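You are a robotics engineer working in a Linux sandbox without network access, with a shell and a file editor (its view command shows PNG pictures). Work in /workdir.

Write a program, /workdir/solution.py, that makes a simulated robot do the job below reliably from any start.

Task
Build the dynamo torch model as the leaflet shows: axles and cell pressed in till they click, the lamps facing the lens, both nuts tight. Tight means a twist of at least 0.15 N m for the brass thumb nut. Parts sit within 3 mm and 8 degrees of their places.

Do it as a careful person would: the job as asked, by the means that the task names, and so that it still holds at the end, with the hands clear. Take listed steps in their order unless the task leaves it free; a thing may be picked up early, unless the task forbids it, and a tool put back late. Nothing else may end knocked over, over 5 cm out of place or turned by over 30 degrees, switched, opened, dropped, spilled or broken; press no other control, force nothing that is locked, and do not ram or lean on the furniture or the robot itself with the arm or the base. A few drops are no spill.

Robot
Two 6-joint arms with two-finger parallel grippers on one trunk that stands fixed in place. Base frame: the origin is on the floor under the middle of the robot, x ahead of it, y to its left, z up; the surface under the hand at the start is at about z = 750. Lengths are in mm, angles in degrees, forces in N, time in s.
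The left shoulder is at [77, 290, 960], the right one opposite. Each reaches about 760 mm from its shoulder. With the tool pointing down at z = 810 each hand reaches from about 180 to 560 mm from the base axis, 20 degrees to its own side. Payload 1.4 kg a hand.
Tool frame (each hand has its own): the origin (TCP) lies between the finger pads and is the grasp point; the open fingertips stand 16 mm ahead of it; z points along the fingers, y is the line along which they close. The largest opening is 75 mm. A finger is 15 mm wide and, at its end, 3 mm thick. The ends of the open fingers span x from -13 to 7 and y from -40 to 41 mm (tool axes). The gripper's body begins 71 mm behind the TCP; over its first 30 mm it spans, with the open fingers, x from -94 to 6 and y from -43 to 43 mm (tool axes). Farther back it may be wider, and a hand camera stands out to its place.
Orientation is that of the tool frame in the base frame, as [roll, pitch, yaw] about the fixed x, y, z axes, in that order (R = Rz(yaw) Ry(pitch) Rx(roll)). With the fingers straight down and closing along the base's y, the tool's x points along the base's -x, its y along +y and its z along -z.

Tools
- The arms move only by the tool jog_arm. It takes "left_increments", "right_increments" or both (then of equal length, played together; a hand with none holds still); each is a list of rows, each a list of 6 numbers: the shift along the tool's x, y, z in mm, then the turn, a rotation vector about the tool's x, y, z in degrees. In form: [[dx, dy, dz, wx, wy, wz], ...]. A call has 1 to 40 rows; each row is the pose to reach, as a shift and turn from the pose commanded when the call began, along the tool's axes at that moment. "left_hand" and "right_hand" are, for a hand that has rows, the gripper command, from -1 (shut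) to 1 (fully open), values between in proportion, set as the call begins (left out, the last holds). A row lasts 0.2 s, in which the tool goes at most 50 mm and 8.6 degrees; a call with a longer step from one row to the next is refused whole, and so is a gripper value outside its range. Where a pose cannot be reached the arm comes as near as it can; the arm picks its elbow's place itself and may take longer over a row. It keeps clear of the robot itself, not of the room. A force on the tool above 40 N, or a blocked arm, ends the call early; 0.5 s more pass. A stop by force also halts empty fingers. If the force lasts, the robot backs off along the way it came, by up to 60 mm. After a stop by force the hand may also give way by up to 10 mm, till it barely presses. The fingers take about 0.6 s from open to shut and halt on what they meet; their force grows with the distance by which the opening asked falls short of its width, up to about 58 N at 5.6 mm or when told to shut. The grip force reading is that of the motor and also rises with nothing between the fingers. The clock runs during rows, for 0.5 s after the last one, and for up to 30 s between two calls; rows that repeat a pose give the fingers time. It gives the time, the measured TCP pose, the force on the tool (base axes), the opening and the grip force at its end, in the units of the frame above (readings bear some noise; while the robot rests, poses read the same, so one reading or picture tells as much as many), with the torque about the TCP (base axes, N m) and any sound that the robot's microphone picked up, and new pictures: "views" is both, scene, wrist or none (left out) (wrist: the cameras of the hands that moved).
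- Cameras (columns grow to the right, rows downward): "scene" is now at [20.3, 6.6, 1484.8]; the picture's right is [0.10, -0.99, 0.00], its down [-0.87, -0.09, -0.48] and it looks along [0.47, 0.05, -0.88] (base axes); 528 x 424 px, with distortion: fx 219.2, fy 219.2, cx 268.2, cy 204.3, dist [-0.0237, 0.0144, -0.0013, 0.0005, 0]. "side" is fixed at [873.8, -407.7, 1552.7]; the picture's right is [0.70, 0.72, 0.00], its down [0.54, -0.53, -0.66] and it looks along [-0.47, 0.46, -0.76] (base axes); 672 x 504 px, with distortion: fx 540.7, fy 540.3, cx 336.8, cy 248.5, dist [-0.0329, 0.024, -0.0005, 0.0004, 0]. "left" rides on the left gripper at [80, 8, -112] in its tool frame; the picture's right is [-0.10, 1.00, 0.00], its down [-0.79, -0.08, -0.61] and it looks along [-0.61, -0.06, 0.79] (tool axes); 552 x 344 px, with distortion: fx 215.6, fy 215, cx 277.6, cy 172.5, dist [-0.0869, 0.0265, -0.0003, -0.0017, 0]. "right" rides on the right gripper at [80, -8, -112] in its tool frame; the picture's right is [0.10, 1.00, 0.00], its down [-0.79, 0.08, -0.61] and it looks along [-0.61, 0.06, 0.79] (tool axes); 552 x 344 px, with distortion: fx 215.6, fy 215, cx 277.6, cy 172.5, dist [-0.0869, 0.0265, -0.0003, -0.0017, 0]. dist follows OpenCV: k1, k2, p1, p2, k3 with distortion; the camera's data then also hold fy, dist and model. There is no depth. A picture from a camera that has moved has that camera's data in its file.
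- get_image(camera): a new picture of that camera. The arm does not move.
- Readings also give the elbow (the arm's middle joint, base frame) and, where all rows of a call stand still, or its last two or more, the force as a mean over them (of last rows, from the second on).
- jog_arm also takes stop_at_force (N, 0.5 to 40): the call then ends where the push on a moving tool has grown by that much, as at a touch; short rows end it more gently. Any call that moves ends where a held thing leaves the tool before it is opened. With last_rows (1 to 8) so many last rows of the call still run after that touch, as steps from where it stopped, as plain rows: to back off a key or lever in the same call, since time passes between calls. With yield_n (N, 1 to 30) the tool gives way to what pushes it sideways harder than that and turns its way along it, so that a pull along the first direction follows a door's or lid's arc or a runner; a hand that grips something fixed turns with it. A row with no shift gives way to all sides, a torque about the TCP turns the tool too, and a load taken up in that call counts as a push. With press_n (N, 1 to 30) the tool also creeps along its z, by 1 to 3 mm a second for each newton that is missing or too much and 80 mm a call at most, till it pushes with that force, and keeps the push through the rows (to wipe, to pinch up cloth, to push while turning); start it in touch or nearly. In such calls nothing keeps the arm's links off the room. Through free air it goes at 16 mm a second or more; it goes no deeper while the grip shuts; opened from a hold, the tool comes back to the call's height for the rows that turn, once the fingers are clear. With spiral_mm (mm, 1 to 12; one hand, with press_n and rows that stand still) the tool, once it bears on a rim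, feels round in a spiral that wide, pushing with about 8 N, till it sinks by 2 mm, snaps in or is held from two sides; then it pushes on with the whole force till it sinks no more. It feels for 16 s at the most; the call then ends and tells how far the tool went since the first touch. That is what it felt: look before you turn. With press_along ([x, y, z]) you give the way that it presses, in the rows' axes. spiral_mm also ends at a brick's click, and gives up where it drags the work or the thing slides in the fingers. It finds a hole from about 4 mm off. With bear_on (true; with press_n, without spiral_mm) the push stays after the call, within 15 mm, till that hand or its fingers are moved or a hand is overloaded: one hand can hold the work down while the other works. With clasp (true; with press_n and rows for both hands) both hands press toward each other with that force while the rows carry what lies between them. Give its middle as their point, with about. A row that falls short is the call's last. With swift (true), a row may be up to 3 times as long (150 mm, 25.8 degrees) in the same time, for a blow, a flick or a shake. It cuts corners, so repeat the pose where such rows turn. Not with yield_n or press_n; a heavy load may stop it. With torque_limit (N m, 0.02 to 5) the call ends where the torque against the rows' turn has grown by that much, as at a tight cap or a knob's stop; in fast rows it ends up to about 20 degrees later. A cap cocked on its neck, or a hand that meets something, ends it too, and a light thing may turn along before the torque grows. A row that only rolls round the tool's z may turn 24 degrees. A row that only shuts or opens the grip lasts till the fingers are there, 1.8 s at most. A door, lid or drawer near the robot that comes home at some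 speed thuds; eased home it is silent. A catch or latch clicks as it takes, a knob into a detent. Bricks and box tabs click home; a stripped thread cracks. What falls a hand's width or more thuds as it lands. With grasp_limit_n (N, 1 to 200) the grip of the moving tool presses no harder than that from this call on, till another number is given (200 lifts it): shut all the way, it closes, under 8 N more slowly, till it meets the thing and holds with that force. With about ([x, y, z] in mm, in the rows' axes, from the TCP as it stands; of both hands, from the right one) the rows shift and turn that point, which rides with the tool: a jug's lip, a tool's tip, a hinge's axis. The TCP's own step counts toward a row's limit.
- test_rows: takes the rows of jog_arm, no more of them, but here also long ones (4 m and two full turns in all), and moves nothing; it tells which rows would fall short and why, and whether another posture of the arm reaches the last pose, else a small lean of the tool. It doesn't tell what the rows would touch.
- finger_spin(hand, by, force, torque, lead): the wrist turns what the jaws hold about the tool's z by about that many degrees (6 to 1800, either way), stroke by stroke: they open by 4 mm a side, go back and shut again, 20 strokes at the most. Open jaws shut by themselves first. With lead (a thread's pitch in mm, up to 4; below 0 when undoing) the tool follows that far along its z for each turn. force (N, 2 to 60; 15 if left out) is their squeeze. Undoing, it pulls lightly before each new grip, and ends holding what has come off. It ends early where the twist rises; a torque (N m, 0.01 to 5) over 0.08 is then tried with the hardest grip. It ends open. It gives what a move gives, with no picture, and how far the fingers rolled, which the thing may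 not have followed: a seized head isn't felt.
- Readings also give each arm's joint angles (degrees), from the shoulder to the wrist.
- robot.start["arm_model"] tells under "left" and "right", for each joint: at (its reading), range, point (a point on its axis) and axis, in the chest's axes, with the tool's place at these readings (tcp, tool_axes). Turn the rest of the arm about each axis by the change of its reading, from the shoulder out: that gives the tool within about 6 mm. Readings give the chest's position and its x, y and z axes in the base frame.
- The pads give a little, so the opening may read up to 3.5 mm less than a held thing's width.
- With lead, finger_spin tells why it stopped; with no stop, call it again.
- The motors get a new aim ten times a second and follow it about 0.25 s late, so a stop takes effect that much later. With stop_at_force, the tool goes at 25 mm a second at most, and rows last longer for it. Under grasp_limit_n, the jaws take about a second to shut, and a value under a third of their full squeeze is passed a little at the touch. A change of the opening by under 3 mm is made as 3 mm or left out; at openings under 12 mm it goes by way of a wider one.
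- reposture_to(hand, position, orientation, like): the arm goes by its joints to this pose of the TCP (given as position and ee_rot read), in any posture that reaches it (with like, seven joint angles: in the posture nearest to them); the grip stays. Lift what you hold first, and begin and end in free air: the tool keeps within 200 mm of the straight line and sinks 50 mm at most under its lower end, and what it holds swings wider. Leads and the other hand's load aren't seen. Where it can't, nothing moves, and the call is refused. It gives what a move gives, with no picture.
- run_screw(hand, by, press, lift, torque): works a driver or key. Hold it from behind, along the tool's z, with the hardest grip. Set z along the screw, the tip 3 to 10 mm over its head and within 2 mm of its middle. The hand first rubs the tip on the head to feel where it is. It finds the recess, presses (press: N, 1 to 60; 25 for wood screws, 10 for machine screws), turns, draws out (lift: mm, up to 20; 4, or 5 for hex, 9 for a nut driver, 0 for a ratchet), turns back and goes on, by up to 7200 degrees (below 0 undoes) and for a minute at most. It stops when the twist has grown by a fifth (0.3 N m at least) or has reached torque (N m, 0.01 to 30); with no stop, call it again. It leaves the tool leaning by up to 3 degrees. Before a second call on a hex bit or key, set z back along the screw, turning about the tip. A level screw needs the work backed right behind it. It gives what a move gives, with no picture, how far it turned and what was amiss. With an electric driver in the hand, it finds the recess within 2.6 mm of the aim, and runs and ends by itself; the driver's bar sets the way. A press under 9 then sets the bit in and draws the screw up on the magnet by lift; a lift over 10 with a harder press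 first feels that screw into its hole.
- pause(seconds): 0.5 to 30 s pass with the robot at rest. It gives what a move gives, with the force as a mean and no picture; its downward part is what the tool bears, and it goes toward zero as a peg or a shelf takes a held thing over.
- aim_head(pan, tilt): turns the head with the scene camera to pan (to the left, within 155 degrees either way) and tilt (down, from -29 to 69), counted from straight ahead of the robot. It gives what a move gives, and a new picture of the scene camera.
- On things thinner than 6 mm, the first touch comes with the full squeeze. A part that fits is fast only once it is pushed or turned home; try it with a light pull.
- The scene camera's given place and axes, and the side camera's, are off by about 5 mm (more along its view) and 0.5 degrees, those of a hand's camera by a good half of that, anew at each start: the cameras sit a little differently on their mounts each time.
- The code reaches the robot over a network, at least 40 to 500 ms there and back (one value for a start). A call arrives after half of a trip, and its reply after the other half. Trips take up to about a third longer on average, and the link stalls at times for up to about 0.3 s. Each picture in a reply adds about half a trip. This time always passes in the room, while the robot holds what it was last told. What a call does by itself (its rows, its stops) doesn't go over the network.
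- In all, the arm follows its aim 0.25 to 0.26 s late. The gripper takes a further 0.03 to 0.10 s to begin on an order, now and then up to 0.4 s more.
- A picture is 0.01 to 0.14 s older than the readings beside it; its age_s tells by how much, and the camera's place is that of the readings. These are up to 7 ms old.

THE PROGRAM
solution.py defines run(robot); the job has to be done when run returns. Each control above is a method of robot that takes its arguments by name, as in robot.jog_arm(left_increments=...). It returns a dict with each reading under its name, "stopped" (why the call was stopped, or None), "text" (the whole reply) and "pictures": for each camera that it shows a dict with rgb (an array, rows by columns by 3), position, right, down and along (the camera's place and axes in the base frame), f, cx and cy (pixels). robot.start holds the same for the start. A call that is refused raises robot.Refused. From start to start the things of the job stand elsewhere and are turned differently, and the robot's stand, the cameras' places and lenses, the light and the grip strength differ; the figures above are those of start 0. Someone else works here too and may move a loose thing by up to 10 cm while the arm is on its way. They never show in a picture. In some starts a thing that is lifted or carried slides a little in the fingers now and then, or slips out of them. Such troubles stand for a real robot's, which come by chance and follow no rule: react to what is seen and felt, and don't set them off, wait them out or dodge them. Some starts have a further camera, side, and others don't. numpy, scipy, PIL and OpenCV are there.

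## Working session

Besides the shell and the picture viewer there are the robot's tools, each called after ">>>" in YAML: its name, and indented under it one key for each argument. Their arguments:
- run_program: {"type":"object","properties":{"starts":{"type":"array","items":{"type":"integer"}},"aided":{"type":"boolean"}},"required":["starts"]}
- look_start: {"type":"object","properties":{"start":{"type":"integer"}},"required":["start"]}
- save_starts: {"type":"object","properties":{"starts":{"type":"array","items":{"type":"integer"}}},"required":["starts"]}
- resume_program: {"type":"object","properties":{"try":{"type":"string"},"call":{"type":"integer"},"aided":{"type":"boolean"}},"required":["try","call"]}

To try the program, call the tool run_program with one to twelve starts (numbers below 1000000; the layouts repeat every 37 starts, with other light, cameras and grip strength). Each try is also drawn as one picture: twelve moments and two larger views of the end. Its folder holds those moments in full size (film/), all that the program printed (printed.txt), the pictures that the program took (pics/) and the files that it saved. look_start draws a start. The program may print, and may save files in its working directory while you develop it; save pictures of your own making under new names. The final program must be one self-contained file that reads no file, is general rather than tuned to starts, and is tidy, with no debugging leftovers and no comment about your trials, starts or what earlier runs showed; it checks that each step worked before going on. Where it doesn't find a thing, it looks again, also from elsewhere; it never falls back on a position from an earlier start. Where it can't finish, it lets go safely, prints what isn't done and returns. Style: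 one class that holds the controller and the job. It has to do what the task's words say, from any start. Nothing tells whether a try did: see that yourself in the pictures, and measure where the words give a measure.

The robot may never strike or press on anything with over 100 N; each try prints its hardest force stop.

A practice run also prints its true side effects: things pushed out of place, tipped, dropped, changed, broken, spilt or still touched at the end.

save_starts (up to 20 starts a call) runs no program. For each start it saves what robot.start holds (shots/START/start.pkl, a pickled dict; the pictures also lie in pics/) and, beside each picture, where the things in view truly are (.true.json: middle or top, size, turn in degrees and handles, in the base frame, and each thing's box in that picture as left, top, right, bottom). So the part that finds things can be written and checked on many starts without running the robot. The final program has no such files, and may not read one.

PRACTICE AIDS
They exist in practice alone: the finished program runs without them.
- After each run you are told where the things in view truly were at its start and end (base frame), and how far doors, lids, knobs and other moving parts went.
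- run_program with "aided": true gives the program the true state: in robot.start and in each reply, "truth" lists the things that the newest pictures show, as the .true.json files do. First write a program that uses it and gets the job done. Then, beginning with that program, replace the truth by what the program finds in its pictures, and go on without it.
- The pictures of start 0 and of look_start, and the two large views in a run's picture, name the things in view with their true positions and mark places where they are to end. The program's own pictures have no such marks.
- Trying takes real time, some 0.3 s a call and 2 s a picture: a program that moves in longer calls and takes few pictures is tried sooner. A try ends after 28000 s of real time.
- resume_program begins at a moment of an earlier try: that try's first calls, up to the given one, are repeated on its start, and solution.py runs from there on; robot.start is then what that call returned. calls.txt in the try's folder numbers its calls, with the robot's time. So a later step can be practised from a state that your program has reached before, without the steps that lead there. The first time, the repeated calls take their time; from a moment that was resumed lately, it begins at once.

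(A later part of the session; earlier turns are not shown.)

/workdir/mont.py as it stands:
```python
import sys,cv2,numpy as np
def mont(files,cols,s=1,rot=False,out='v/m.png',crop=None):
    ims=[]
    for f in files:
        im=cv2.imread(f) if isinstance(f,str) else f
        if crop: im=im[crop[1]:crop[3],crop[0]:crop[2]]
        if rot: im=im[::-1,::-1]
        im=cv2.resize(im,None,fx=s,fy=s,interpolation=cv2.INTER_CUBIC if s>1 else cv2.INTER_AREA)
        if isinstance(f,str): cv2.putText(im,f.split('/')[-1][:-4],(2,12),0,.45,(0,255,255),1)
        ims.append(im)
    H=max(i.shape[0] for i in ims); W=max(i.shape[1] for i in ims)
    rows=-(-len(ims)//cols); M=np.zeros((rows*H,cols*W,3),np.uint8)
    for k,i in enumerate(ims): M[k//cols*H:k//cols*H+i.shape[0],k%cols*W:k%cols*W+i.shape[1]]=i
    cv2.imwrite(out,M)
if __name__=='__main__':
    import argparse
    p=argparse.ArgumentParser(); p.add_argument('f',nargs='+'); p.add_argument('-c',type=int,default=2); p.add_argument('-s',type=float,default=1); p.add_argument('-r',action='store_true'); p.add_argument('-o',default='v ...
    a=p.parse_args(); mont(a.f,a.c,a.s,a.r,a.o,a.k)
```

```bash
cd /workdir && cat src/e_find.py src/f_space.py src/g_parts.py src/g_plan.py
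```

```text
# ---------------------------------------------------------------- finding things

def make_grid(middle, reach, cell):
    """Points of a level grid round a middle, as rows along x and columns along y."""
    x, y = (m + np.arange(-r, r + cell / 2, cell) for m, r in zip(middle[:2], reach))
    return np.stack(np.broadcast_arrays(x[:, None], y[None], 0.0), -1)


def scan(views, shape, pose, offsets, around=(), most=60):
    """How well a shape's edges would match the pictures at each offset from a pose (0 to 1)."""
    total, weight = np.zeros(len(offsets)), 1e-6
    for view in views:
        edges = find_edges(view, shape, pose, around, most)
        if len(edges.points) < 4:
            continue
        points = carry(pose, edges.points)
        run = project(view, points + edges.tangents @ pose[:3, :3].T) - project(view, points)
        across, pixels = 1.5 * unit(run)[:, ::-1] * (1, -1), project(view, points + offsets[:, None])
        ahead, behind = sample(view, pixels + across), sample(view, pixels - across)
        step = np.where(edges.unknown, 0.7 * length(ahead - behind), ((ahead - behind) * edges.step).sum(-1))
        contrast = np.clip(step / (length(ahead + behind) / 2 + 60) / 0.2, -0.5, 1)
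        total += (contrast * in_sight(view, pixels)) @ edges.weight
        weight += edges.weight.sum()
    return total / weight


def find_oblong(evidence, grid, halves, yaws):
    """The level pose of the oblong that has most evidence along the inside of its rim and least along the outside."""
    cell = grid[1, 0, 0] - grid[0, 0, 0]
    window, guesses = make_grid((0, 0), [cell * (length(halves) // cell + 6)] * 2, cell), []
    for yaw in yaws:
        beyond = (np.abs(window @ turn(Z * yaw))[..., :2] - halves).max(-1)
        band = (-np.clip(beyond / cell, -1, 1) * (np.abs(beyond) < 28)).astype(np.float32)
        score = cv2.filter2D(evidence.astype(np.float32), -1, band, borderType=cv2.BORDER_CONSTANT)
        guesses.append((score.max(), *grid.reshape(-1, 3)[score.argmax(), :2], yaw))
    _, x, y, yaw = max(guesses)
    return flat(x, y, BOARD_TOP, yaw)


def find_case(views, around, spread):
    """The best fit of the case anywhere in the pictures, found by its blue tray."""
    grid, blue = make_grid((420, 80), (360, 600), 6) + Z * (BOARD_TOP + FLOOR), 0
    for view in views:
        pixels = project(view, grid)
        red, _, bluish = np.moveaxis(sample(view, pixels), -1, 0)
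        blue += in_sight(view, pixels) * np.where(bluish > 1.45 * red + 6, 1, -0.3)
    tray = find_oblong(blue, grid, (146, 55), np.arange(0, 180, 4.0))
    poses = [tray @ flat(0, 0, 0, half) @ frame((0, -12.4, 0)) for half in (0, 180)]
    return max((fit_shape(views, CASE, pose, spread, around, (14, 10, 8, 6, 4, 3, 2, 2)) for pose in poses),
               key=lambda fit: fit.share)


def find_board(view, around):
    """The best fit of the wooden board on the white table."""
    grid = make_grid((420, 80), (330, 660), 6) + Z * BOARD_TOP
    pixels = project(view, grid)
    colours = sample(view, pixels) + 1
    warmth = np.log(colours[..., 0] / colours[..., 2])
    bright = in_sight(view, pixels) & (colours[..., 0] > 0.6 * np.percentile(colours[..., 0], 80))
    wooden = np.clip((warmth - np.percentile(warmth[bright], 20) - 0.12) / 0.08, -1, 1)
    pose = find_oblong(wooden * bright, grid, (170, 378), np.arange(-20, 21, 2.0)) @ frame((-7, 0, 0))
    return fit_shape([view], BOARD, pose, (5, 5, 0.01, 0.01, 0.01, 1), around, (3, 2, 2))


# ---------------------------------------------------------------- the hand and the room that it needs

FINGERTIP = 16.0
FINGER_FACE = np.array([(7, 16), (-6, 16), (-25, -3), (-54, -33), (-95, -49), (-95, -70), (7, -70)], float)
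MAP_CORNER, MAP_SIZE = np.array([0.0, -800.0]), (900, 1600)
TIGHT, ROOMY = (1.5, 3, 8, 38), (4, 8, 16, 48)


def finger_points(face, opening):
    """Points on the inner and outer sides of both fingers, over (x, z) points of a finger's face."""
    thick = np.clip(0.168 * (7 - face[:, 0]) + 0.36 * (FINGERTIP - face[:, 1]) - 2.5, 3, 28)
    return np.array([np.c_[face[:, 0], side * (opening / 2 + out * thick), face[:, 1]]
                     for side in (-1, 1) for out in (0, 1)])


def face_samples(spacing, z0, z1):
    """Points that cover a band of a finger's face."""
    points = []
    for z in np.linspace(z0, z1, int(np.ceil((z1 - z0) / spacing)) + 1):
        far = np.interp(z, FINGER_FACE[5:0:-1, 1], FINGER_FACE[5:0:-1, 0])
        points += [(x, z) for x in np.linspace(far, 7, int(np.ceil((7 - far) / spacing)) + 1)]
    return np.array(points)


def box_points(*spans, spacing):
    """Points that cover the surface of a box."""
    axes = [np.linspace(low, high, int(np.ceil((high - low) / spacing)) + 1) for low, high in spans]
    points = np.stack(np.meshgrid(*axes), -1).reshape(-1, 3)
    return points[(points[:, :, None] == np.array(spans)).any((1, 2))]


TIP_SAMPLES, FINGER_SAMPLES = face_samples(6.5, -4, FINGERTIP), face_samples(11, -49, -10)
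BODY_POINTS = np.vstack([box_points((-94, 6), (-43, 43), (-101, -71), spacing=30),
                         box_points((68, 92), (-20, 20), (-124, -100), spacing=24),
                         np.linspace((60, 0, -120), (0, 0, -140), 5)])


def hand_points(opening, load=()):
    """Points of the hand in the tool's frame, grouped by the margin that they need: tips, fingers and load, body."""
    return [finger_points(TIP_SAMPLES, opening).reshape(-1, 3),
            np.vstack([finger_points(FINGER_SAMPLES, opening).reshape(-1, 3), np.reshape(load, (-1, 3))]),
            np.vstack([BODY_POINTS, finger_points(FINGER_FACE[-2:], opening).reshape(-1, 3)])]


def hand_mask(view, tool, opening):
    """The pixels of a wrist picture that the hand covers."""
    mask = np.zeros(view.rgb.shape[:2], np.uint8)
    fingers = finger_points(np.delete(FINGER_FACE, 4, 0) * (1, 1), opening).reshape(2, -1, 3)
    palm = box_points((-94, 10), (-50, 50), (-80, -62), spacing=15)
    for points in (*fingers, palm):
        cv2.fillConvexPoly(mask, cv2.convexHull(np.round(project(view, carry(tool, points))).astype(np.int32)), 1)
    return cv2.dilate(mask, np.ones((5, 5), np.uint8)) > 0


def corners_of(solid, pose):
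    return carry(pose, np.vstack([np.c_[solid.start, np.full(len(solid.start), z)]
                                  for z in (solid.low[2], solid.high[2])]))


def height_map(solids):
    """The height of what stands on each square millimetre, in tenths of a millimetre."""
    heights = np.full(MAP_SIZE[::-1], 10 * TABLE_TOP, np.int16)
    for corners, solid, pose in sorted(((corners_of(*s), *s) for s in solids), key=lambda item: item[0][:, 2].max()):
        flat_points = np.round((corners[:, :2] - MAP_CORNER) * 8).astype(np.int32)
        if abs(pose[2, 2]) > 0.99:
            loops = np.split(flat_points[:len(solid.start)], solid.breaks)
        else:
            loops = [cv2.convexHull(flat_points)]
        cv2.fillPoly(heights, loops, int(10 * corners[:, 2].max()), shift=3)
    return {0: heights}


def height_at(maps, points, margin=0):
    """The greatest height within a margin of each point."""
    if margin not in maps:
        size = 2 * int(margin) + 1
        brush = cv2.getStructuringElement(cv2.MORPH_ELLIPSE if margin < 20 else cv2.MORPH_RECT, (size, size))
        maps[margin] = cv2.dilate(maps[0], brush)
    u = np.clip((points[..., 0] - (MAP_CORNER[0] - 0.5)).astype(np.int32), 0, MAP_SIZE[0] - 1)
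    v = np.clip((points[..., 1] - (MAP_CORNER[1] - 0.5)).astype(np.int32), 0, MAP_SIZE[1] - 1)
    return maps[margin][v, u] * np.float32(0.1)


def clearance(maps, chain, poses, groups, margins):
    """How far the hand and wrist stay above everything at each pose, less their margins."""
    least = np.full(len(poses), np.inf)
    joints = forward(chain, backward(chain, poses))[1]
    wrist = np.stack([joints[:, 3], joints[:, 5], joints[:, 5] + 1.5 * (joints[:, 4] - joints[:, 5]),
                      poses[:, :3] @ (-44, 0, -120, 1)], 1)
    for group, margin, lift in zip(groups, margins, TIGHT):
        alive = np.flatnonzero(least > -10)
        for batch in np.array_split(alive, 1 + len(alive) // 1500):
            local = np.c_[group, np.ones(len(group))].astype(np.float32)
            points = local @ poses[batch, :3].transpose(0, 2, 1).astype(np.float32)
            least[batch] = np.minimum(least[batch], (points[..., 2] - height_at(maps, points, margin)).min(1) - lift)
    return np.minimum(least, (wrist[..., 2] - height_at(maps, wrist, margins[3])).min(1) - TIGHT[3])


# ---------------------------------------------------------------- finding parts

LEVELS = (5, 11, 19, 33)
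GROUNDS = (TABLE, BOARD[0], CASE[0], CASE[1])


def tint(colours):
    """A colour's hue and saturation, whatever its brightness."""
    logs = np.log(np.asarray(colours, np.float32) + 15)
    return logs[..., ::2] - logs[..., 1:2]


def board_gain(views, board, case):
    """The gains that make a camera show the board in its standard colour."""
    grid = carry(board, make_grid((0, 0), (150, 360), 8))
    bare = (np.abs(carry(inverse(case), grid)[..., :2]) > (170, 95)).any(-1)
    seen = []
    for view in views:
        pixels = project(view, grid)
        shown = in_sight(view, pixels) & bare
        if shown.sum() > 50:
            seen.append(np.percentile(sample(view, pixels)[shown] / view.gain, 75, axis=0))
    return (COLOURS["board"] / np.median(seen, axis=0)).astype(np.float32)


def strangeness(view, solids):
    """At every other pixel: how unlike the bare ground it is (0 to 1), or NaN where a known thing covers it."""
    rows, columns = view.rgb.shape[:2]
    pixels = np.stack(np.meshgrid(np.arange(0.5, columns, 2), np.arange(0.5, rows, 2)), -1)
    _, which, normal = cast(solids, view.pose[:3, 3], rays_of(view, pixels.reshape(-1, 2)))
    ground = np.array([COLOURS[solid.colour] for solid, _ in solids], np.float32)[which]
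    bare = (normal[:, 2] > 0.9) & np.array([any(solid is g for g in GROUNDS) for solid, _ in solids])[which]
    ground, bare = ground.reshape(pixels.shape[:2] + (3,)), bare.reshape(pixels.shape[:2])
    colours = sample(view, pixels)
    light = np.log((colours.sum(-1) + 30) / (ground.sum(-1) + 30))
    grain = np.abs(light - cv2.blur(light, (3, 3)))
    strange = np.maximum.reduce([(length(tint(colours) - tint(ground)) - 0.08) / 0.12, (-light - 0.6) / 0.5,
                                 (cv2.blur(grain, (3, 3)) - 0.03) / 0.08])
    bare = cv2.erode((bare & in_sight(view, pixels, 0)).astype(np.uint8), np.ones((2, 2), np.uint8)) > 0
    return np.where(bare, np.clip(strange, 0, 1), np.nan).astype(np.float32)


def evidence(views, solids, grid):
    """For points at several levels over a grid: how much all pictures agree on a thing there, and its colour."""
    points = np.concatenate([grid + Z * level for level in LEVELS])
    total, seen, colour = 0, 0.3, 0
    for view in views:
        pixels = project(view, points)
        strange = cv2.remap(strangeness(view, solids), (pixels / 2 - 0.25).astype(np.float32), None, cv2.INTER_NEAREST,
                            borderValue=np.nan)
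        weight = np.isfinite(strange) * np.minimum(280 / length(points - view.pose[:3, 3]), 1) ** 3
        strange = weight * np.nan_to_num(strange)
        total, seen, colour = total + strange, seen + weight, colour + strange[..., None] * sample(view, pixels)
    shape = (len(LEVELS),) + grid.shape[:2]
    return (total / seen).reshape(shape), (colour / (total[..., None] + 1e-6)).reshape(shape + (3,))


def likeness(colours, name):
    """How much colours are like a named one (0 to 1)."""
    wanted = np.array(COLOURS["silver" if name == "steel" else name], np.float32)
    vivid = length(tint(wanted))
    hue = length(tint(colours) - tint(wanted)) / (0.15 + 0.35 * vivid + 0.1 * (name == "black"))
    light = np.log((colours.sum(-1) + 60) / (wanted.sum() + 60)) / (0.4 if name == "black" else 0.8)
    return np.exp(-(hue ** 2 + (np.maximum(light, 0) if name == "black" else light) ** 2) / 2)


def likely_places(kind, strange, colour, grid, count):
    """The places on a grid that look most like a kind of part."""
    cell = length(grid[1, 0, :2] - grid[0, 0, :2])
    merit = (strange ** 2 * likeness(colour, kind.colour)).max(0).astype(np.float32)
    merit = cv2.GaussianBlur(merit, None, min(0.4 * kind.radius, 0.5 * kind.radius ** 0.8 + 2) / cell)
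    places = []
    for _ in range(count):
        best = np.unravel_index(merit.argmax(), merit.shape)
        if merit[best] > 0.04:
            places.append(grid[best])
        merit[length(grid[..., :2] - grid[best][:2]) < 0.7 * kind.radius + 10] = 0
    return places


def settled(kind, axes, middles, ground):
    """The poses in which a part with these axes touches the ground, with its middle over each place."""
    offsets = (kind.points - kind.middle) @ axes.T
    points = middles[:, None] * (1, 1, 0) + offsets
    lift = (height_at(ground, points) - points[..., 2]).max(1)
    return frames(middles * (1, 1, 0) + lift[:, None] * Z - axes @ kind.middle, axes)


def attitudes(kind, place, ground):
    """The ways in which a part could rest at a place: flat, or leaning from the edge of what it lies on."""
    ring = np.c_[arc(0.8 * kind.radius, 0, 345, 24), np.zeros(24)]
    slope = height_at(ground, place + ring) @ ring / length(ring).sum()
    leans = [np.eye(3)]
    if 0.6 < length(slope) < 6 and kind.radius < 50:
        leans += [turn(np.cross(unit(slope), Z) * angle) for angle in (18, 34)]
    for axes in kind.attitudes:
        period = 180 if len(kind.twins + kind.lookalikes) > 2 else 360
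        for yaw in [0] if kind.round and abs(axes[2, 2]) > 0.9 else np.arange(0, period, 15 if kind.radius < 50 else 7.5):
            for lean in leans[:3 if kind.round and abs(axes[2, 2]) > 0.9 else 2]:
                yield lean @ turn(Z * yaw) @ axes


def colour_match(views, kind, pose, around):
    """How much the pictures show a part's own colours where it should be (0 to 1)."""
    own, match, count = placed(kind.shape, pose), 0.0, 1e-6
    points = carry(pose, kind.middle + (kind.points - kind.middle) * 0.85)[::1 + len(kind.points) // 80]
    for view in views:
        eye, pixels = view.pose[:3, 3], project(view, points)
        which = cast(own + list(around) + view.solids, eye, unit(points - eye))[1]
        colours = sample(view, pixels[None])[0]
        for number, (solid, _) in enumerate(own):
            shown = (which == number) & in_sight(view, pixels)
            match += 0.7 * shown.sum() if solid.colour == "steel" else likeness(colours[shown], solid.colour).sum()
            count += shown.sum()
    return match / count


def nearest_views(views, point, count):
    """The closest pictures of a point, from directions that differ."""
    around = point + 18 * np.array([X, -X, Y, -Y])
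    left = [view for view in views if in_sight(view, project(view, around)).sum() >= 3
            and angle_between(point - view.pose[:3, 3], view.pose[:3, 2]) < 48
            and np.isinf(cast(placed([STAND], np.eye(4)), view.pose[:3, 3], unit(point - view.pose[:3, 3])[None])[0][0])]
    chosen = []
    while left and len(chosen) < count:
        def merit(view):
            sight = view.pose[:3, 3] - point
            return 3 * min([angle_between(sight, v.pose[:3, 3] - point) for v in chosen] + [30]) - length(sight)
        chosen.append(left.pop(int(np.argmax([merit(view) for view in left]))))
    return chosen


def near(solids, point, reach):
    """The solids that come within reach of a point."""
    def distance(solid, pose):
        local = carry(inverse(pose), point)
        return length(local - np.clip(local, solid.low, solid.high))

    return [item for item in solids if distance(*item) < reach]


def refine(views, kind, pose, around, spread=(4, 4, 2, 8, 8, 10), spans=(4, 3, 2, 2)):
    """Fits a part to the pictures, with its details the right way round, and rates the fit."""
    middle = frame(kind.middle)
    shape = [Record(**{**vars(solid), "pose": inverse(middle) @ solid.pose}) for solid in kind.shape]
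    fit = fit_shape(views, shape, pose @ middle, spread, around, spans)
    fits = [fit] + [fit_shape(views, shape, fit.pose @ inverse(middle) @ other @ middle, spread, around, spans[-2:])
                    for other in kind.lookalikes[1:]]
    fit = max(fits, key=lambda f: f.count * (f.share - 0.2))
    fit.pose = fit.pose @ inverse(middle)
    fit.match = colour_match(views, kind, fit.pose, around)
    fit.merit = fit.share * min(1, fit.match / 0.55) * min(1, fit.count / 40)
    return fit


def recognise(views, kind, place, solids, ground):
    """The best fit of a part that rests near a place."""
    views, around = nearest_views(views, place + 10 * Z, 3), near(solids, place, kind.radius + 90)
    reach = 9 + 0.15 * kind.radius
    middles, guesses = place + make_grid((0, 0), (reach, reach), 2.5).reshape(-1, 3), []
    for axes in attitudes(kind, place, ground):
        poses = settled(kind, axes, middles, ground)
        pose = poses[len(poses) // 2]
        scores = scan(views, kind.shape, pose, poses[:, :3, 3] - pose[:3, 3], around, 25)
        guesses.append((scores.max(), poses[scores.argmax()]))
    guesses.sort(key=lambda guess: -guess[0])
    return max((refine(views, kind, pose, around) for _, pose in guesses[:4]), key=lambda fit: fit.merit)


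# ---------------------------------------------------------------- planning grips

SPINS = frames(np.zeros(3), spin(Z, np.arange(0, 360, 15)))
JAW_ROOM = 10.0


def spaced(low, high, spacing):
    return np.linspace(low, high, 1 + int(np.ceil((high - low) / spacing)))


def inside_finger(points, margin):
    """Which points of the tool's frame lie within the outline of a finger's face."""
    far = np.interp(points[..., 2], FINGER_FACE[5:0:-1, 1], FINGER_FACE[5:0:-1, 0])
    return (points[..., 2] < FINGERTIP + margin) & (points[..., 0] < 7 + margin) & (points[..., 0] > far - 1.4 * margin)


def grips_of(kind):
    """All sound ways to pinch a kind of part: the tool's poses in its frame, with their widths and merits."""
    if kind.grips is None:
        found = [grips_on(kind, hold, side) for hold in kind.holds for side in ((0,) if kind.round else (0, 180))]
        kind.grips = Record(**{key: np.concatenate([vars(f)[key] for f in found]) for key in vars(found[0])})
    return kind.grips


def grips_on(kind, hold, side):
    def inner(low, high, spacing):
        inset = min(0.3 * (high - low), 5)
        return spaced(low + inset, high - inset, spacing)

    pitch, roll, x, z, depth = (values.ravel() for values in np.meshgrid(
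        np.arange(-180, 180, 7.5), (0, -6, 6, -12, 12) if kind is COVER else 0, inner(*hold.across, 15),
        inner(*hold.heights, 8), (2.5, 5, 9)))
    axes = turn(Z * side) @ spin(Y, pitch) @ spin(X, roll) @ DOWN
    poses = frames(np.c_[x, 0 * x, z] + axes[:, :, 2] * (depth - FINGERTIP)[:, None], axes)
    face = np.stack(np.meshgrid(spaced(*hold.across, 2), 0, spaced(*hold.heights, 1)), -1).reshape(-1, 3)
    face = face[::1 + len(face) // 300]
    local = (face - poses[:, None, :3, 3]) @ axes
    patch = (np.abs(local[..., 0]) < 6.5) & (local[..., 2] < FINGERTIP - 1) & (local[..., 2] > -12)
    count = np.maximum(patch.sum(1), 1)
    middle = patch @ face / count[:, None]
    extent = np.sqrt(12 * (patch * length(face - middle[:, None]) ** 2).sum(1) / count)
    arm = length((middle - carry(inverse(hold.pose), kind.middle * (not kind.bore)))[:, :2])
    poses = hold.pose @ poses
    local = (kind.points - poses[:, None, :3, 3]) @ poses[:, :3, :3]
    aside = np.abs(local[..., 1]) - hold.width / 2
    clash = (inside_finger(local, 2) & (aside > 1.5) & (aside < 22 + JAW_ROOM)) | (local[..., 2] < -55)
    keep = (extent > 3.5) & ~clash.any(1)
    merit = np.minimum(extent, 16) / 10 + np.minimum(depth, 5) / 12 - arm / 60 - np.abs(roll) / 12
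    return Record(poses=poses[keep], widths=np.full(keep.sum(), hold.width), merits=merit[keep])


def variants_of(kind, pose):
    """All poses that look the same as this one."""
    poses = pose @ np.array(kind.twins)
    if kind.round:
        level = heading(pose[2, :2]) if abs(pose[2, 2]) < 0.99 else 0.0
        poses = (pose @ flat(0, 0, 0, level) @ SPINS[:, None] @ np.array(kind.twins)).reshape(-1, 4, 4)
    return poses


def rate_grips(arm, maps, kind, variants, lift, margins=TIGHT):
    """For each grip on a part: the merit of the best of its variants, and that variant; -inf where none will do."""
    grips = grips_of(kind)
    downward = -variants[:, 2, :3] @ grips.poses[:, :3, 2].T
    slanted = np.abs(variants[:, 2, :3] @ grips.poses[:, :3, 1].T)
    which, grip = np.nonzero((downward > 0.2) & (slanted < 0.26))
    tools = variants[which] @ grips.poses[grip]
    room = joint_room(arm.chain, arm.errors, tools)
    room[room > 2] = np.minimum(room[room > 2], joint_room(arm.chain, arm.errors, shifted(tools[room > 2], lift * Z)))
    clear = np.full(len(tools), -np.inf)
    for width in np.unique(grips.widths):
        chosen = (room > 2) & (grips.widths[grip] == width)
        if chosen.any():
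            clear[chosen] = clearance(maps, arm.chain, tools[chosen], hand_points(width + JAW_ROOM), margins)
    pitch = np.degrees(np.arccos(np.clip(downward[which, grip], -1, 1)))
    merit = np.minimum(room, 16) / 10 + np.minimum(clear, 4) / 6 - (pitch / 50) ** 2 - 3 * slanted[which, grip]
    merits = np.full(downward.shape, -np.inf)
    merits[which, grip] = np.where(clear > 0, merit, -np.inf)
    return merits
```

```bash
cd /workdir && cat src/h_robot.py devrun.py dev.py
```

```text
# ---------------------------------------------------------------- the controller and the job

HANDS = ("left", "right")
ON_LEVEL = (10, 10, 0.01, 0.01, 0.01, 3)


class Setback(Exception):
    """A step did not work out; it may be tried again."""


class TorchBuilder:
    """Calibrates both arms on the case, finds the parts and fits them in the leaflet's order."""

    def __init__(self, robot):
        self.robot, self.reply = robot, robot.start
        self.arms = {hand: self.make_arm(hand) for hand in HANDS}
        self.case = self.board = self.maps = None
        self.parts, self.views = [], []

    def make_arm(self, hand):
        read = self.read(hand)
        return Record(chain=make_chain(self.robot.start, hand), errors=USUAL_ERRORS, aim=read, slack=0.0,
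                      mount=inverse(read) @ make_view(self.robot.start["pictures"][hand]).pose,
                      side=1 if hand == "left" else -1, doubt=45.0, part=None)

    # ------------------------------------------------------------ readings

    def read(self, hand):
        axes = Rotation.from_euler("xyz", self.reply[hand + "_ee_rot"], degrees=True).as_matrix()
        return frame(self.reply[hand + "_position"], axes)

    def angles(self, hand):
        return backward(self.arms[hand].chain, self.read(hand))

    def tool(self, hand):
        """The tool's true pose."""
        arm = self.arms[hand]
        return true_tool(arm.chain, arm.errors, self.angles(hand), arm.slack)

    def opening(self, hand):
        return self.reply[hand + "_gripper_width"]

    def look(self, hand):
        """A new picture of a wrist camera, with its true pose."""
        arm = self.arms[hand]
        self.reply = {**self.reply, **self.robot.get_image(camera=hand)}
        view, tool = make_view(self.reply["pictures"][hand]), self.tool(hand)
        view.pose, view.hand, view.tool = tool @ nudge(arm.mount, arm.errors[MOUNT]), hand, tool
        view.angles, view.slack, view.opening = self.angles(hand), arm.slack, self.opening(hand)
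        view.hidden = hand_mask(view, tool, view.opening)
        return view

    # ------------------------------------------------------------ the room

    def solids(self, without=None):
        """All that is known to be on the table."""
        found = placed(BOARD, self.board) + placed(CASE, self.case)
        for part in self.parts:
            if part is not without and part.pose is not None and part.hand is None:
                found += placed(part.kind.shape, part.pose)
        return found

    def map_room(self, without=None):
        self.maps = height_map(self.solids(without) + placed(CLUTTER, self.board) + placed([STAND], np.eye(4)))

    # ------------------------------------------------------------ moving

    def send(self, hand, aims, **options):
        """One call that commands the read poses in turn."""
        arm = self.arms[hand]
        steps = inverse(arm.aim) @ np.array(aims)
        rows = np.c_[steps[:, :3, 3], turn_of(steps)]
        before = self.angles(hand)[0]
        self.reply = self.robot.jog_arm(**{hand + "_increments": rows.round(3).tolist()}, **options)
        swings, after = backward(arm.chain, np.array(aims))[:, 0], self.angles(hand)[0]
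        for swing in np.diff(np.r_[before, swings[np.abs(swings - swings[-1]) > 0.5], after]):
            arm.slack = np.clip(arm.slack + swing / USUAL_ERRORS[PLAY], -1, 1)
        arm.aim = self.read(hand) if self.reply["stopped"] else aims[-1]

    def follow(self, hand, path, stride=30.0):
        """Moves through a dense path of motor angles, in rows of even length."""
        arm = self.arms[hand]
        poses = forward(arm.chain, np.vstack([backward(arm.chain, arm.aim), path]))[0]
        turns = length(turn_of(poses[1:, :3, :3] @ poses[:-1, :3, :3].transpose(0, 2, 1)))
        far = np.cumsum(np.maximum(length(np.diff(poses[:, :3, 3], axis=0)) / stride, turns / 6.5))
        marks = np.linspace(0, far[-1], int(far[-1]) + 2)[1:]
        every = np.vstack([backward(arm.chain, arm.aim), path])
        rows = np.stack([np.interp(marks, np.r_[0, far], column) for column in every.T], 1)
        aims = list(forward(arm.chain, rows)[0])
        for first in range(0, len(aims), 24):
            self.send(hand, aims[first:first + 24] + aims[-1:] * (first + 24 >= len(aims)))
            if self.reply["stopped"]:
                raise Setback(f"the {hand} arm was stopped: {self.reply['stopped']}")

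    def load_points(self, hand):
        part = self.arms[hand].part
        return () if part is None else carry(part.grip, part.kind.points)

    def route(self, hand, start, goal, opening):
        """A path of true poses that rises just enough to clear everything, or None."""
        arm = self.arms[hand]
        groups = hand_points(opening, self.load_points(hand))
        shares = np.linspace(0, 1, 8)[:, None]
        best = None
        for first in (0, 15, 30, 50, 75, 100, 130, 170):
            for last in (0, 15, 30, 50, 75, 100, 130, 170):
                if best is not None and first + last >= best[0]:
                    break
                up = frames(start[:3, 3] + shares * first * Z, start[:3, :3])
                down = frames(goal[:3, 3] + shares[::-1] * last * Z, goal[:3, :3])
                if joint_room(arm.chain, arm.errors, np.array([up[-1], down[0]])).min() < 0:
                    continue
                ends = motor_angles(arm.chain, arm.errors, np.array([up[-1], down[0]]))
                count = 2 + int(np.abs(ends[1] - ends[0]).max() / 1.5)
                across = true_tool(arm.chain, arm.errors, np.linspace(*ends, count))
                if clearance(self.maps, arm.chain, across, groups, ROOMY).min() > 6 + arm.doubt:
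                    best = first + last, np.vstack([up, across, down])
        return None if best is None else best[1]

    def travel(self, hand, goal):
        """Goes to a true pose, over everything on the table."""
        arm, start, opening = self.arms[hand], self.tool(hand), self.opening(hand)
        path = self.route(hand, start, goal, opening)
        if path is None:
            middle = frame((330, 230 * arm.side, 980), DOWN)
            legs = self.route(hand, start, middle, opening), self.route(hand, middle, goal, opening)
            if any(leg is None for leg in legs):
                raise Setback(f"no free way for the {hand} arm")
            path = np.vstack(legs)
        self.follow(hand, motor_angles(arm.chain, arm.errors, path))

    def settle(self, hand, goal, within=0.7, tries=5):
        """Corrects the soft arm's aim till the tool rests at a true pose."""
        arm = self.arms[hand]
        wanted = motor_angles(arm.chain, arm.errors, goal)
        for _ in range(tries):
            miss = gap(goal, self.tool(hand))
            if length(miss[:3]) < within and length(miss[3:]) < within:
                return
            aim = backward(arm.chain, arm.aim) + np.clip(wanted - self.angles(hand), -2, 2)
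            self.send(hand, [forward(arm.chain, aim)[0]])

    def park_pose(self, hand):
        side = self.arms[hand].side
        return frame((290, 500 * side, 1000), turn(Z * 40 * side) @ DOWN)

    def viewpoints(self, hand, target, distance):
        """Free and reachable tool poses from which the wrist camera sees a point ahead of the fingers."""
        arm = self.arms[hand]
        yaw, pitch, roll, slant = (values.ravel() for values in np.meshgrid(
            np.arange(-120, 121, 15), np.arange(-25, 51, 12.5), (-30, -15, 0, 15, 30), (11, 21)))
        axes = spin(Z, yaw + heading(target - arm.chain.points[0])) @ spin(Y, -pitch) @ spin(X, roll) @ DOWN
        poses = frames(target - (axes @ (arm.mount[:3, 3] + distance * spin(Y, -slant) @ Z)[..., None])[..., 0], axes)
        poses = poses[joint_room(arm.chain, arm.errors, poses) > 5]
        groups = hand_points(self.opening(hand), self.load_points(hand))
        return poses[clearance(self.maps, arm.chain, poses, groups, ROOMY) > 8 + arm.doubt]

    # ------------------------------------------------------------ getting to know the scene

    def overview(self):
        """Parks the arms and finds the case and the board with the head camera."""
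        for hand, arm in self.arms.items():
            self.follow(hand, np.linspace(self.angles(hand), backward(arm.chain, self.park_pose(hand)), 40))
        for pan, tilt in ((10, 62), (25, 55), (-10, 55)):
            view = make_view(self.robot.aim_head(pan=pan, tilt=tilt)["pictures"]["scene"])
            case = find_case([view], (), ON_LEVEL)
            board = find_board(view, placed(CASE, case.pose) + placed([STAND], np.eye(4)))
            self.note("overview", view=view, case=case, board=board)
            if min(case.share, board.share) > 0.25:
                self.case, self.board = case.pose, board.pose
                return self.map_room()
        raise Setback("the case was not found")

    def calibrate(self, hand):
        """Learns an arm's errors from pictures of the case, taken in postures that differ as much as they can."""
        arm, sightings, visited = self.arms[hand], [], []
        for number in range(14):
            target = carry(self.case, ((0, -70, 70)[number % 3], 10, FLOOR))
            poses = self.viewpoints(hand, target, (310, 270, 230)[min(number // 3, 2)])
            eyes = unit(poses[:, :3] @ arm.mount[:, 3] - target)
            poses = poses[eyes[:, 2] > (0.85 if number < 2 else 0.65)]
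            angles = motor_angles(arm.chain, arm.errors, poses)
            if visited:
                novelty = length((angles[:, None] - visited) * (1.5, 1.5, 1.5, 1, 1.3, 0.5)).min(1)
                merit = np.minimum(novelty, 25 + 10 * number) - 0.05 * length(angles - visited[-1])
            else:
                merit = -poses[:, 2, 2]
            self.travel(hand, poses[merit.argmax()])
            visited.append(self.angles(hand))
            view, around, spread = self.look(hand), placed(BOARD[:1], self.board), (15, 15, 15, 4, 4, 4)
            fit = fit_shape([view], CASE, self.case, spread, around, (10, 8, 6, 4, 3, 2, 2))
            if fit.share < 0.6:
                fit = max(fit, find_case([view], around, spread), key=lambda f: f.share)
            self.note("calibrate", view=view, fit=fit)
            if fit.share > 0.5:
                sightings.append(Record(angles=view.angles, slack=view.slack, seen=inverse(view.pose) @ fit.pose,
                                        place=self.case, view=view))
                arm.errors = fit_errors(arm.chain, arm.errors, arm.mount, sightings)
                arm.doubt = max(0, 40 - 8 * len(sightings))
        for sighting in sightings:
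            sighting.view.pose = self.case @ inverse(sighting.seen)
            self.views.append(sighting.view)
        self.note("calibrated", hand=hand, sightings=sightings)

    def look_at(self, hand, target, distance, earlier=()):
        """A picture of a point, from a direction that adds to the earlier pictures."""
        arm = self.arms[hand]
        poses = self.viewpoints(hand, target, distance)
        if not len(poses):
            return None
        eyes = unit(poses[:, :3] @ arm.mount[:, 3] - target)
        moves = np.abs(motor_angles(arm.chain, arm.errors, poses) - self.angles(hand)).max(1)
        merit = -0.5 * np.abs(np.degrees(np.arccos(eyes[:, 2])) - 30) - 0.1 * moves
        if earlier:
            known = unit(np.array([view.pose[:3, 3] for view in earlier]) - target)
            merit += np.minimum(np.degrees(np.arccos(np.clip(eyes @ known.T, -1, 1))).min(1), 45)
        self.travel(hand, poses[merit.argmax()])
        return self.look(hand)

    def survey(self, hand):
        """Pictures of the half of the board that is on a hand's side, and of the table round it."""
        side = self.arms[hand].side
        for x, y in ((-140, 110), (-130, 340), (10, 360), (140, 330), (150, 120)):
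            target, pair = carry(self.board, (x, y * side, 0)), []
            for _ in range(2):
                view = self.look_at(hand, target, 250, pair) or self.look_at(hand, target, 310, pair)
                pair += [view] * (view is not None)
            self.views += pair

    def note(self, what, **facts):
        pass
"""dev harness: runs src/*.py with logging"""
import glob,pickle,time,os,sys,traceback
import numpy as np,cv2
cv2.setNumThreads(1)
np.set_printoptions(precision=2,suppress=True,linewidth=170)
for f in sorted(glob.glob('/workdir/src/*.py')): exec(compile(open(f).read(),f,'exec'))
def slim(v):
    d=dict(vars(v)); d['rgb']=np.clip(d['rgb'],0,255).astype(np.uint8); d['hidden']=None if d['hidden'] is None else np.packbits(d['hidden'],axis=1); return d
def fat(d):
    v=Record(**d); v.gain=d.get('gain',np.ones(3,np.float32)); v.hidden=None if v.hidden is None else np.unpackbits(v.hidden,axis=1)[:,:v.rgb.shape[1]]>0; return v
import glob,pickle,json,sys,time,copy
import numpy as np,cv2
np.set_printoptions(precision=2,suppress=True,linewidth=170)
for f in sorted(glob.glob('/workdir/src/*.py')): exec(compile(open(f).read(),f,'exec'))
from mont import mont
def draw(view,items,s=3,box=None,g=.8,dots=True):
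    """items: list of (shape,pose[,around])"""
    H,W=view.rgb.shape[:2]; x0,y0,x1,y1=box or (0,0,W,H)
    M=np.array([[s,0,-x0*s],[0,s,-y0*s]],float)
    im=cv2.warpAffine(np.ascontiguousarray((255*(np.clip(view.rgb[:,:,::-1],0,255)/255)**g).astype(np.uint8)),M,(int((x1-x0)*s),int((y1-y0)*s)),flags=cv2.INTER_CUBIC)
    for k,it in enumerate(items):
        e=find_edges(view,*it,most=5000)
        for u in project(view,carry(it[1],e.points)):
            cv2.circle(im,(int((u[0]-x0)*s*16),int((u[1]-y0)*s*16)),12 if s>2 else 6,[(0,255,255),(255,0,255),(0,255,0),(0,0,255)][k%4],-1,cv2.LINE_AA,4)
    return im
def around_pt(view,p,r):
    u=project(view,np.array(p,float)); return (int(u[0]-r),int(u[1]-r),int(u[0]-r)+2*r,int(u[1]-r)+2*r)
def save(ims,cols,out='v/m.png'): mont(ims,cols,out=out)
def fat(d):
    v=Record(**d); v.gain=d.get('gain',np.ones(3,np.float32)); v.hidden=None if v.hidden is None else np.unpackbits(v.hidden,axis=1)[:,:v.rgb.shape[1]]>0; return v
def survey(run):
    d=Record(**pickle.load(open(f'runs/{run}/survey.pkl','rb'))); d.views=[fat(v) for v in d.views]; d.scene=fat(d.scene)
    if run[:3]=='012':
        for v in d.views: v.pose[2,3]+=2.4
    return d
def best_views(views,p,n=3):
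    p=np.array(p,float); V=[v for v in views if in_sight(v,project(v,p+np.array([[15,15,0],[-15,15,0],[15,-15,0],[-15,-15,0]])),4).all()]
    return sorted(V,key=lambda v:length(v.pose[:3,3]-p))[:n]
def ortho(v,mid,reach,cell,z):
    g=make_grid(mid,reach,cell)+Z*z; u=project(v,g); im=sample(v,u)*in_sight(v,u,0)[...,None]
    return np.ascontiguousarray(np.clip(im[::-1,::-1,::-1],0,255).astype(np.uint8))

def gridded(v,pose,x0,x1,y0,y1,z,s=6,step=10):
    xs=np.arange(x0,x1,1/s); ys=np.arange(y1,y0,-1/s); P=carry(pose,np.stack(np.broadcast_arrays(xs[None],ys[:,None],float(z)),-1))
    im=cv2.remap(v.rgb,project(v,P).astype(np.float32),None,cv2.INTER_CUBIC); im=np.ascontiguousarray((255*(np.clip(im[...,::-1],0,255)/255)**.8).astype(np.uint8))
    for x in range(int(np.ceil(x0/step))*step,x1,step):
        for y in range(int(np.ceil(y0/step))*step,y1,step): cv2.drawMarker(im,(int((x-x0)*s),int((y1-y)*s)),(255,0,0) if x and y else (0,0,255),0,5)
        if x%(2*step)==0: cv2.putText(im,str(x),(int((x-x0)*s)-8,10),0,.35,(255,0,0))
    for y in range(int(np.ceil(y0/step))*step,y1,step): cv2.putText(im,str(y),(0,int((y1-y)*s)+3),0,.35,(255,0,0))
    return im
RUNS=sorted(glob.glob('runs/01[3]_start*/survey.pkl'),key=lambda f:int(f.split('start')[1].split('/')[0])); RUNS=[f.split('/')[1] for f in RUNS]+['012_start6','012_start9','012_start32']
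```

```bash
cd /workdir && cat t17.py t18.py t19.py; cat solution.py | head -60; cat tab.py; nproc; free -g
```

```text
from dev import *
def prep(run):
    d=survey(run); ar=placed(CASE,d.case)+placed([STAND],np.eye(4))
    for V in (d.views[:len(d.views)//2],d.views[len(d.views)//2:]):
        g=board_gain(V,d.board,d.case)
        for v in V: v.gain=g
    d.board=fit_shape(d.views[14:24]+d.views[38:],BOARD,d.board,ON_LEVEL,ar).pose
    d.solids=placed(BOARD,d.board)+ar
    d.ground=height_map(placed(BOARD[:1],d.board)+placed(CASE[:2],d.case))
    d.grid=carry(d.board,make_grid((20,-10),(235,480),3)); d.grid[...,2]=height_at(d.ground,d.grid)
    return d
if __name__=='__main__':
  ims=[]
  for run in RUNS[:2]+RUNS[7:9]+RUNS[-2:]:
    d=prep(run); t=time.time()
    s,c=evidence(d.views,d.solids,d.grid); print(time.time()-t)
    k=s.argmax(0); I,J=np.indices(k.shape); im=c[k,I,J]*s.max(0)[...,None]**2+np.array([0,0,90])*(1-s.max(0)[...,None]**2)
    ims.append(cv2.resize(np.clip(im,0,255).astype(np.uint8)[::-1,::-1,::-1].copy(),None,fx=2,fy=2))
  save(ims,2)
import os; os.environ['OPENBLAS_NUM_THREADS']='1'
from t17 import *
from tab import things
cv2.setNumThreads(1)
NAMES={'lever':'toothed lever','coil':'copper coil','white pinion':'short white pinion','flywheel':'model flywheel','sleeve':'spacer sleeve','switch':'red switch block','reflector':'model reflector','lens':'model lens','cover':'clear cover','axle':'steel axle'}
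def truth(d,run):
    T=things(int(run.split('start')[1])%37); tc=[t for k,t in T.items() if 'case' in k[0]][0]; W=d.case@inverse(flat(*tc['centre'][:2],760,tc['yaw']))
    return [(k[0],carry(W,k[1]),t) for k,t in T.items()]
def detect(d):
    s,c=evidence(d.views,d.solids,d.grid); s*=height_at(height_map(placed(CLUTTER,d.board)+placed([STAND],np.eye(4))),d.grid)<770
    solids=list(d.solids); out=[]
    for kind,n in((LEVER,1),(GEAR,1),(COIL,1),(SWITCH,1),(CELL,1),(LAMP_BOARD,1),(NUT,2),(BLACK_PINION,1),(SLEEVE,2),(WHITE_PINION,1),(FLYWHEEL,1),(REFLECTOR,1)):
        t=time.time(); fits=[]
        for p in likely_places(kind,s,c,d.grid,n+5):
            fits.append(recognise(d.views,kind,p,solids,d.ground)); fits[-1].rank=len(fits)
            if sum(f.merit>.62 for f in fits)>=n: break
        fits.sort(key=lambda f:-f.merit)
        for f in fits[:n]:
            out.append((kind,f,fits[n].merit if len(fits)>n else 0,time.time()-t)); own=placed(kind.shape,f.pose); solids+=own
            s*=height_at(height_map(own),d.grid,6)<=750.5
    return out
if __name__=='__main__':
  for run in [RUNS[int(a)] for a in sys.argv[1:]]:
    d=prep(run); T=truth(d,run); out=detect(d); line=''
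    for kind,f,second,t in out:
        m=carry(f.pose,kind.middle); e=[length(m-p) for n,p,_ in T if n==NAMES.get(kind.name,kind.name)]
        line+=' %s:%.2f/%.2f#%d%s t%.0f'%(kind.name[:4],f.merit,second,f.rank,'' if not e else ' e%.0f'%min(e),np.degrees(np.arccos(f.pose[2,2])))+';'
    print(run[4:],line,'%.0fs'%time.process_time(),flush=True)
    pickle.dump([(k.name,f) for k,f,_,_ in out],open(f'runs/{run}/det.pkl','wb'))
from t18 import *
K={k.name:k for k in(LEVER,GEAR,COIL,SWITCH,CELL,LAMP_BOARD,NUT,BLACK_PINION,SLEEVE,WHITE_PINION,FLYWHEEL,REFLECTOR)}
ims=[]; names=sys.argv[1].split(',')
for run in [RUNS[int(a)] for a in sys.argv[2:]]:
    d=prep(run)
    for n,f in pickle.load(open(f'runs/{run}/det.pkl','rb')):
        if n in names:
            k=K[n]; m=carry(f.pose,k.middle); V=nearest_views(d.views,m,2)
            for v in V[:2]:
                r=int(max(22,k.radius*1.5*215/length(v.pose[:3,3]-m))); im=draw(v,[(k.shape,f.pose,near(d.solids,m,100))],63/r,around_pt(v,m,r))[::-1,::-1].copy()
                cv2.putText(im,'%s %s %.2f'%(run[9:],n[:4],f.merit),(2,10),0,.35,(255,0,0)); ims.append(im)
save(ims,12)
import os; os.environ['OPENBLAS_NUM_THREADS']='1'
exec(open('/workdir/devrun.py').read())
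def run(robot):
    b=TorchBuilder(robot); b.overview(); O={}
    for h in HANDS:
      b.calibrate(h); a=b.arms[h]; rng=np.random.default_rng(1); out=[]
      for k in range(36):
        target=carry(b.case,(rng.uniform(-60,60),10,FLOOR)); P=b.viewpoints(h,target,rng.uniform(200,330))
        P=P[unit(P[:,:3]@a.mount[:,3]-target)[:,2]>.55]
        if not len(P): continue
        q=motor_angles(a.chain,a.errors,P); i=np.argmin(np.abs(q[:,2]-rng.uniform(20,90))+np.abs(q[:,0]-rng.uniform(-10,60))*.3+rng.uniform(0,12,len(q)))
        b.travel(h,P[i]); v=b.look(h)
        f=fit_shape([v],CASE,b.case,(15,15,15,4,4,4),placed(BOARD[:1],b.board),(10,8,6,4,3,2,2))
        out.append(Record(angles=v.angles,slack=v.slack,seen=inverse(v.pose)@f.pose,place=b.case,share=f.share,count=f.count,info=f.information,aim=backward(a.chain,a.aim),miss=gap(v.tool,P[i]),view=slim(v)))
      O[h]=(out,a); b.travel(h,b.park_pose(h))
    pickle.dump(O,open('many.pkl','wb'))
import json,glob,sys
def things(s):
    out={}
    for c in ['scene','side','left','right']:
        try: d=json.load(open(f'shots/{s}/pics/000_{c}.true.json'))
        except Exception as e: continue
        for k in d:
            if k not in('time_s','things'): print('extra',k,d[k])
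        for t in d['things']:
            key=(t['name'],tuple(t.get('centre',t.get('top',[]))))
            out[key]=t
    return out
if __name__=='__main__':
  for s in sys.argv[1:]:
    print('== start',s,[f.split('_')[-1] for f in glob.glob(f'shots/{s}/pics/*.png')])
    for k,t in sorted(things(s).items()):
        print('  ',{a:b for a,b in t.items() if a!='box'})
2
               total        used        free      shared  buff/cache   available
Mem:               3           0           3           0           0           3
Swap:              0           0           0
```

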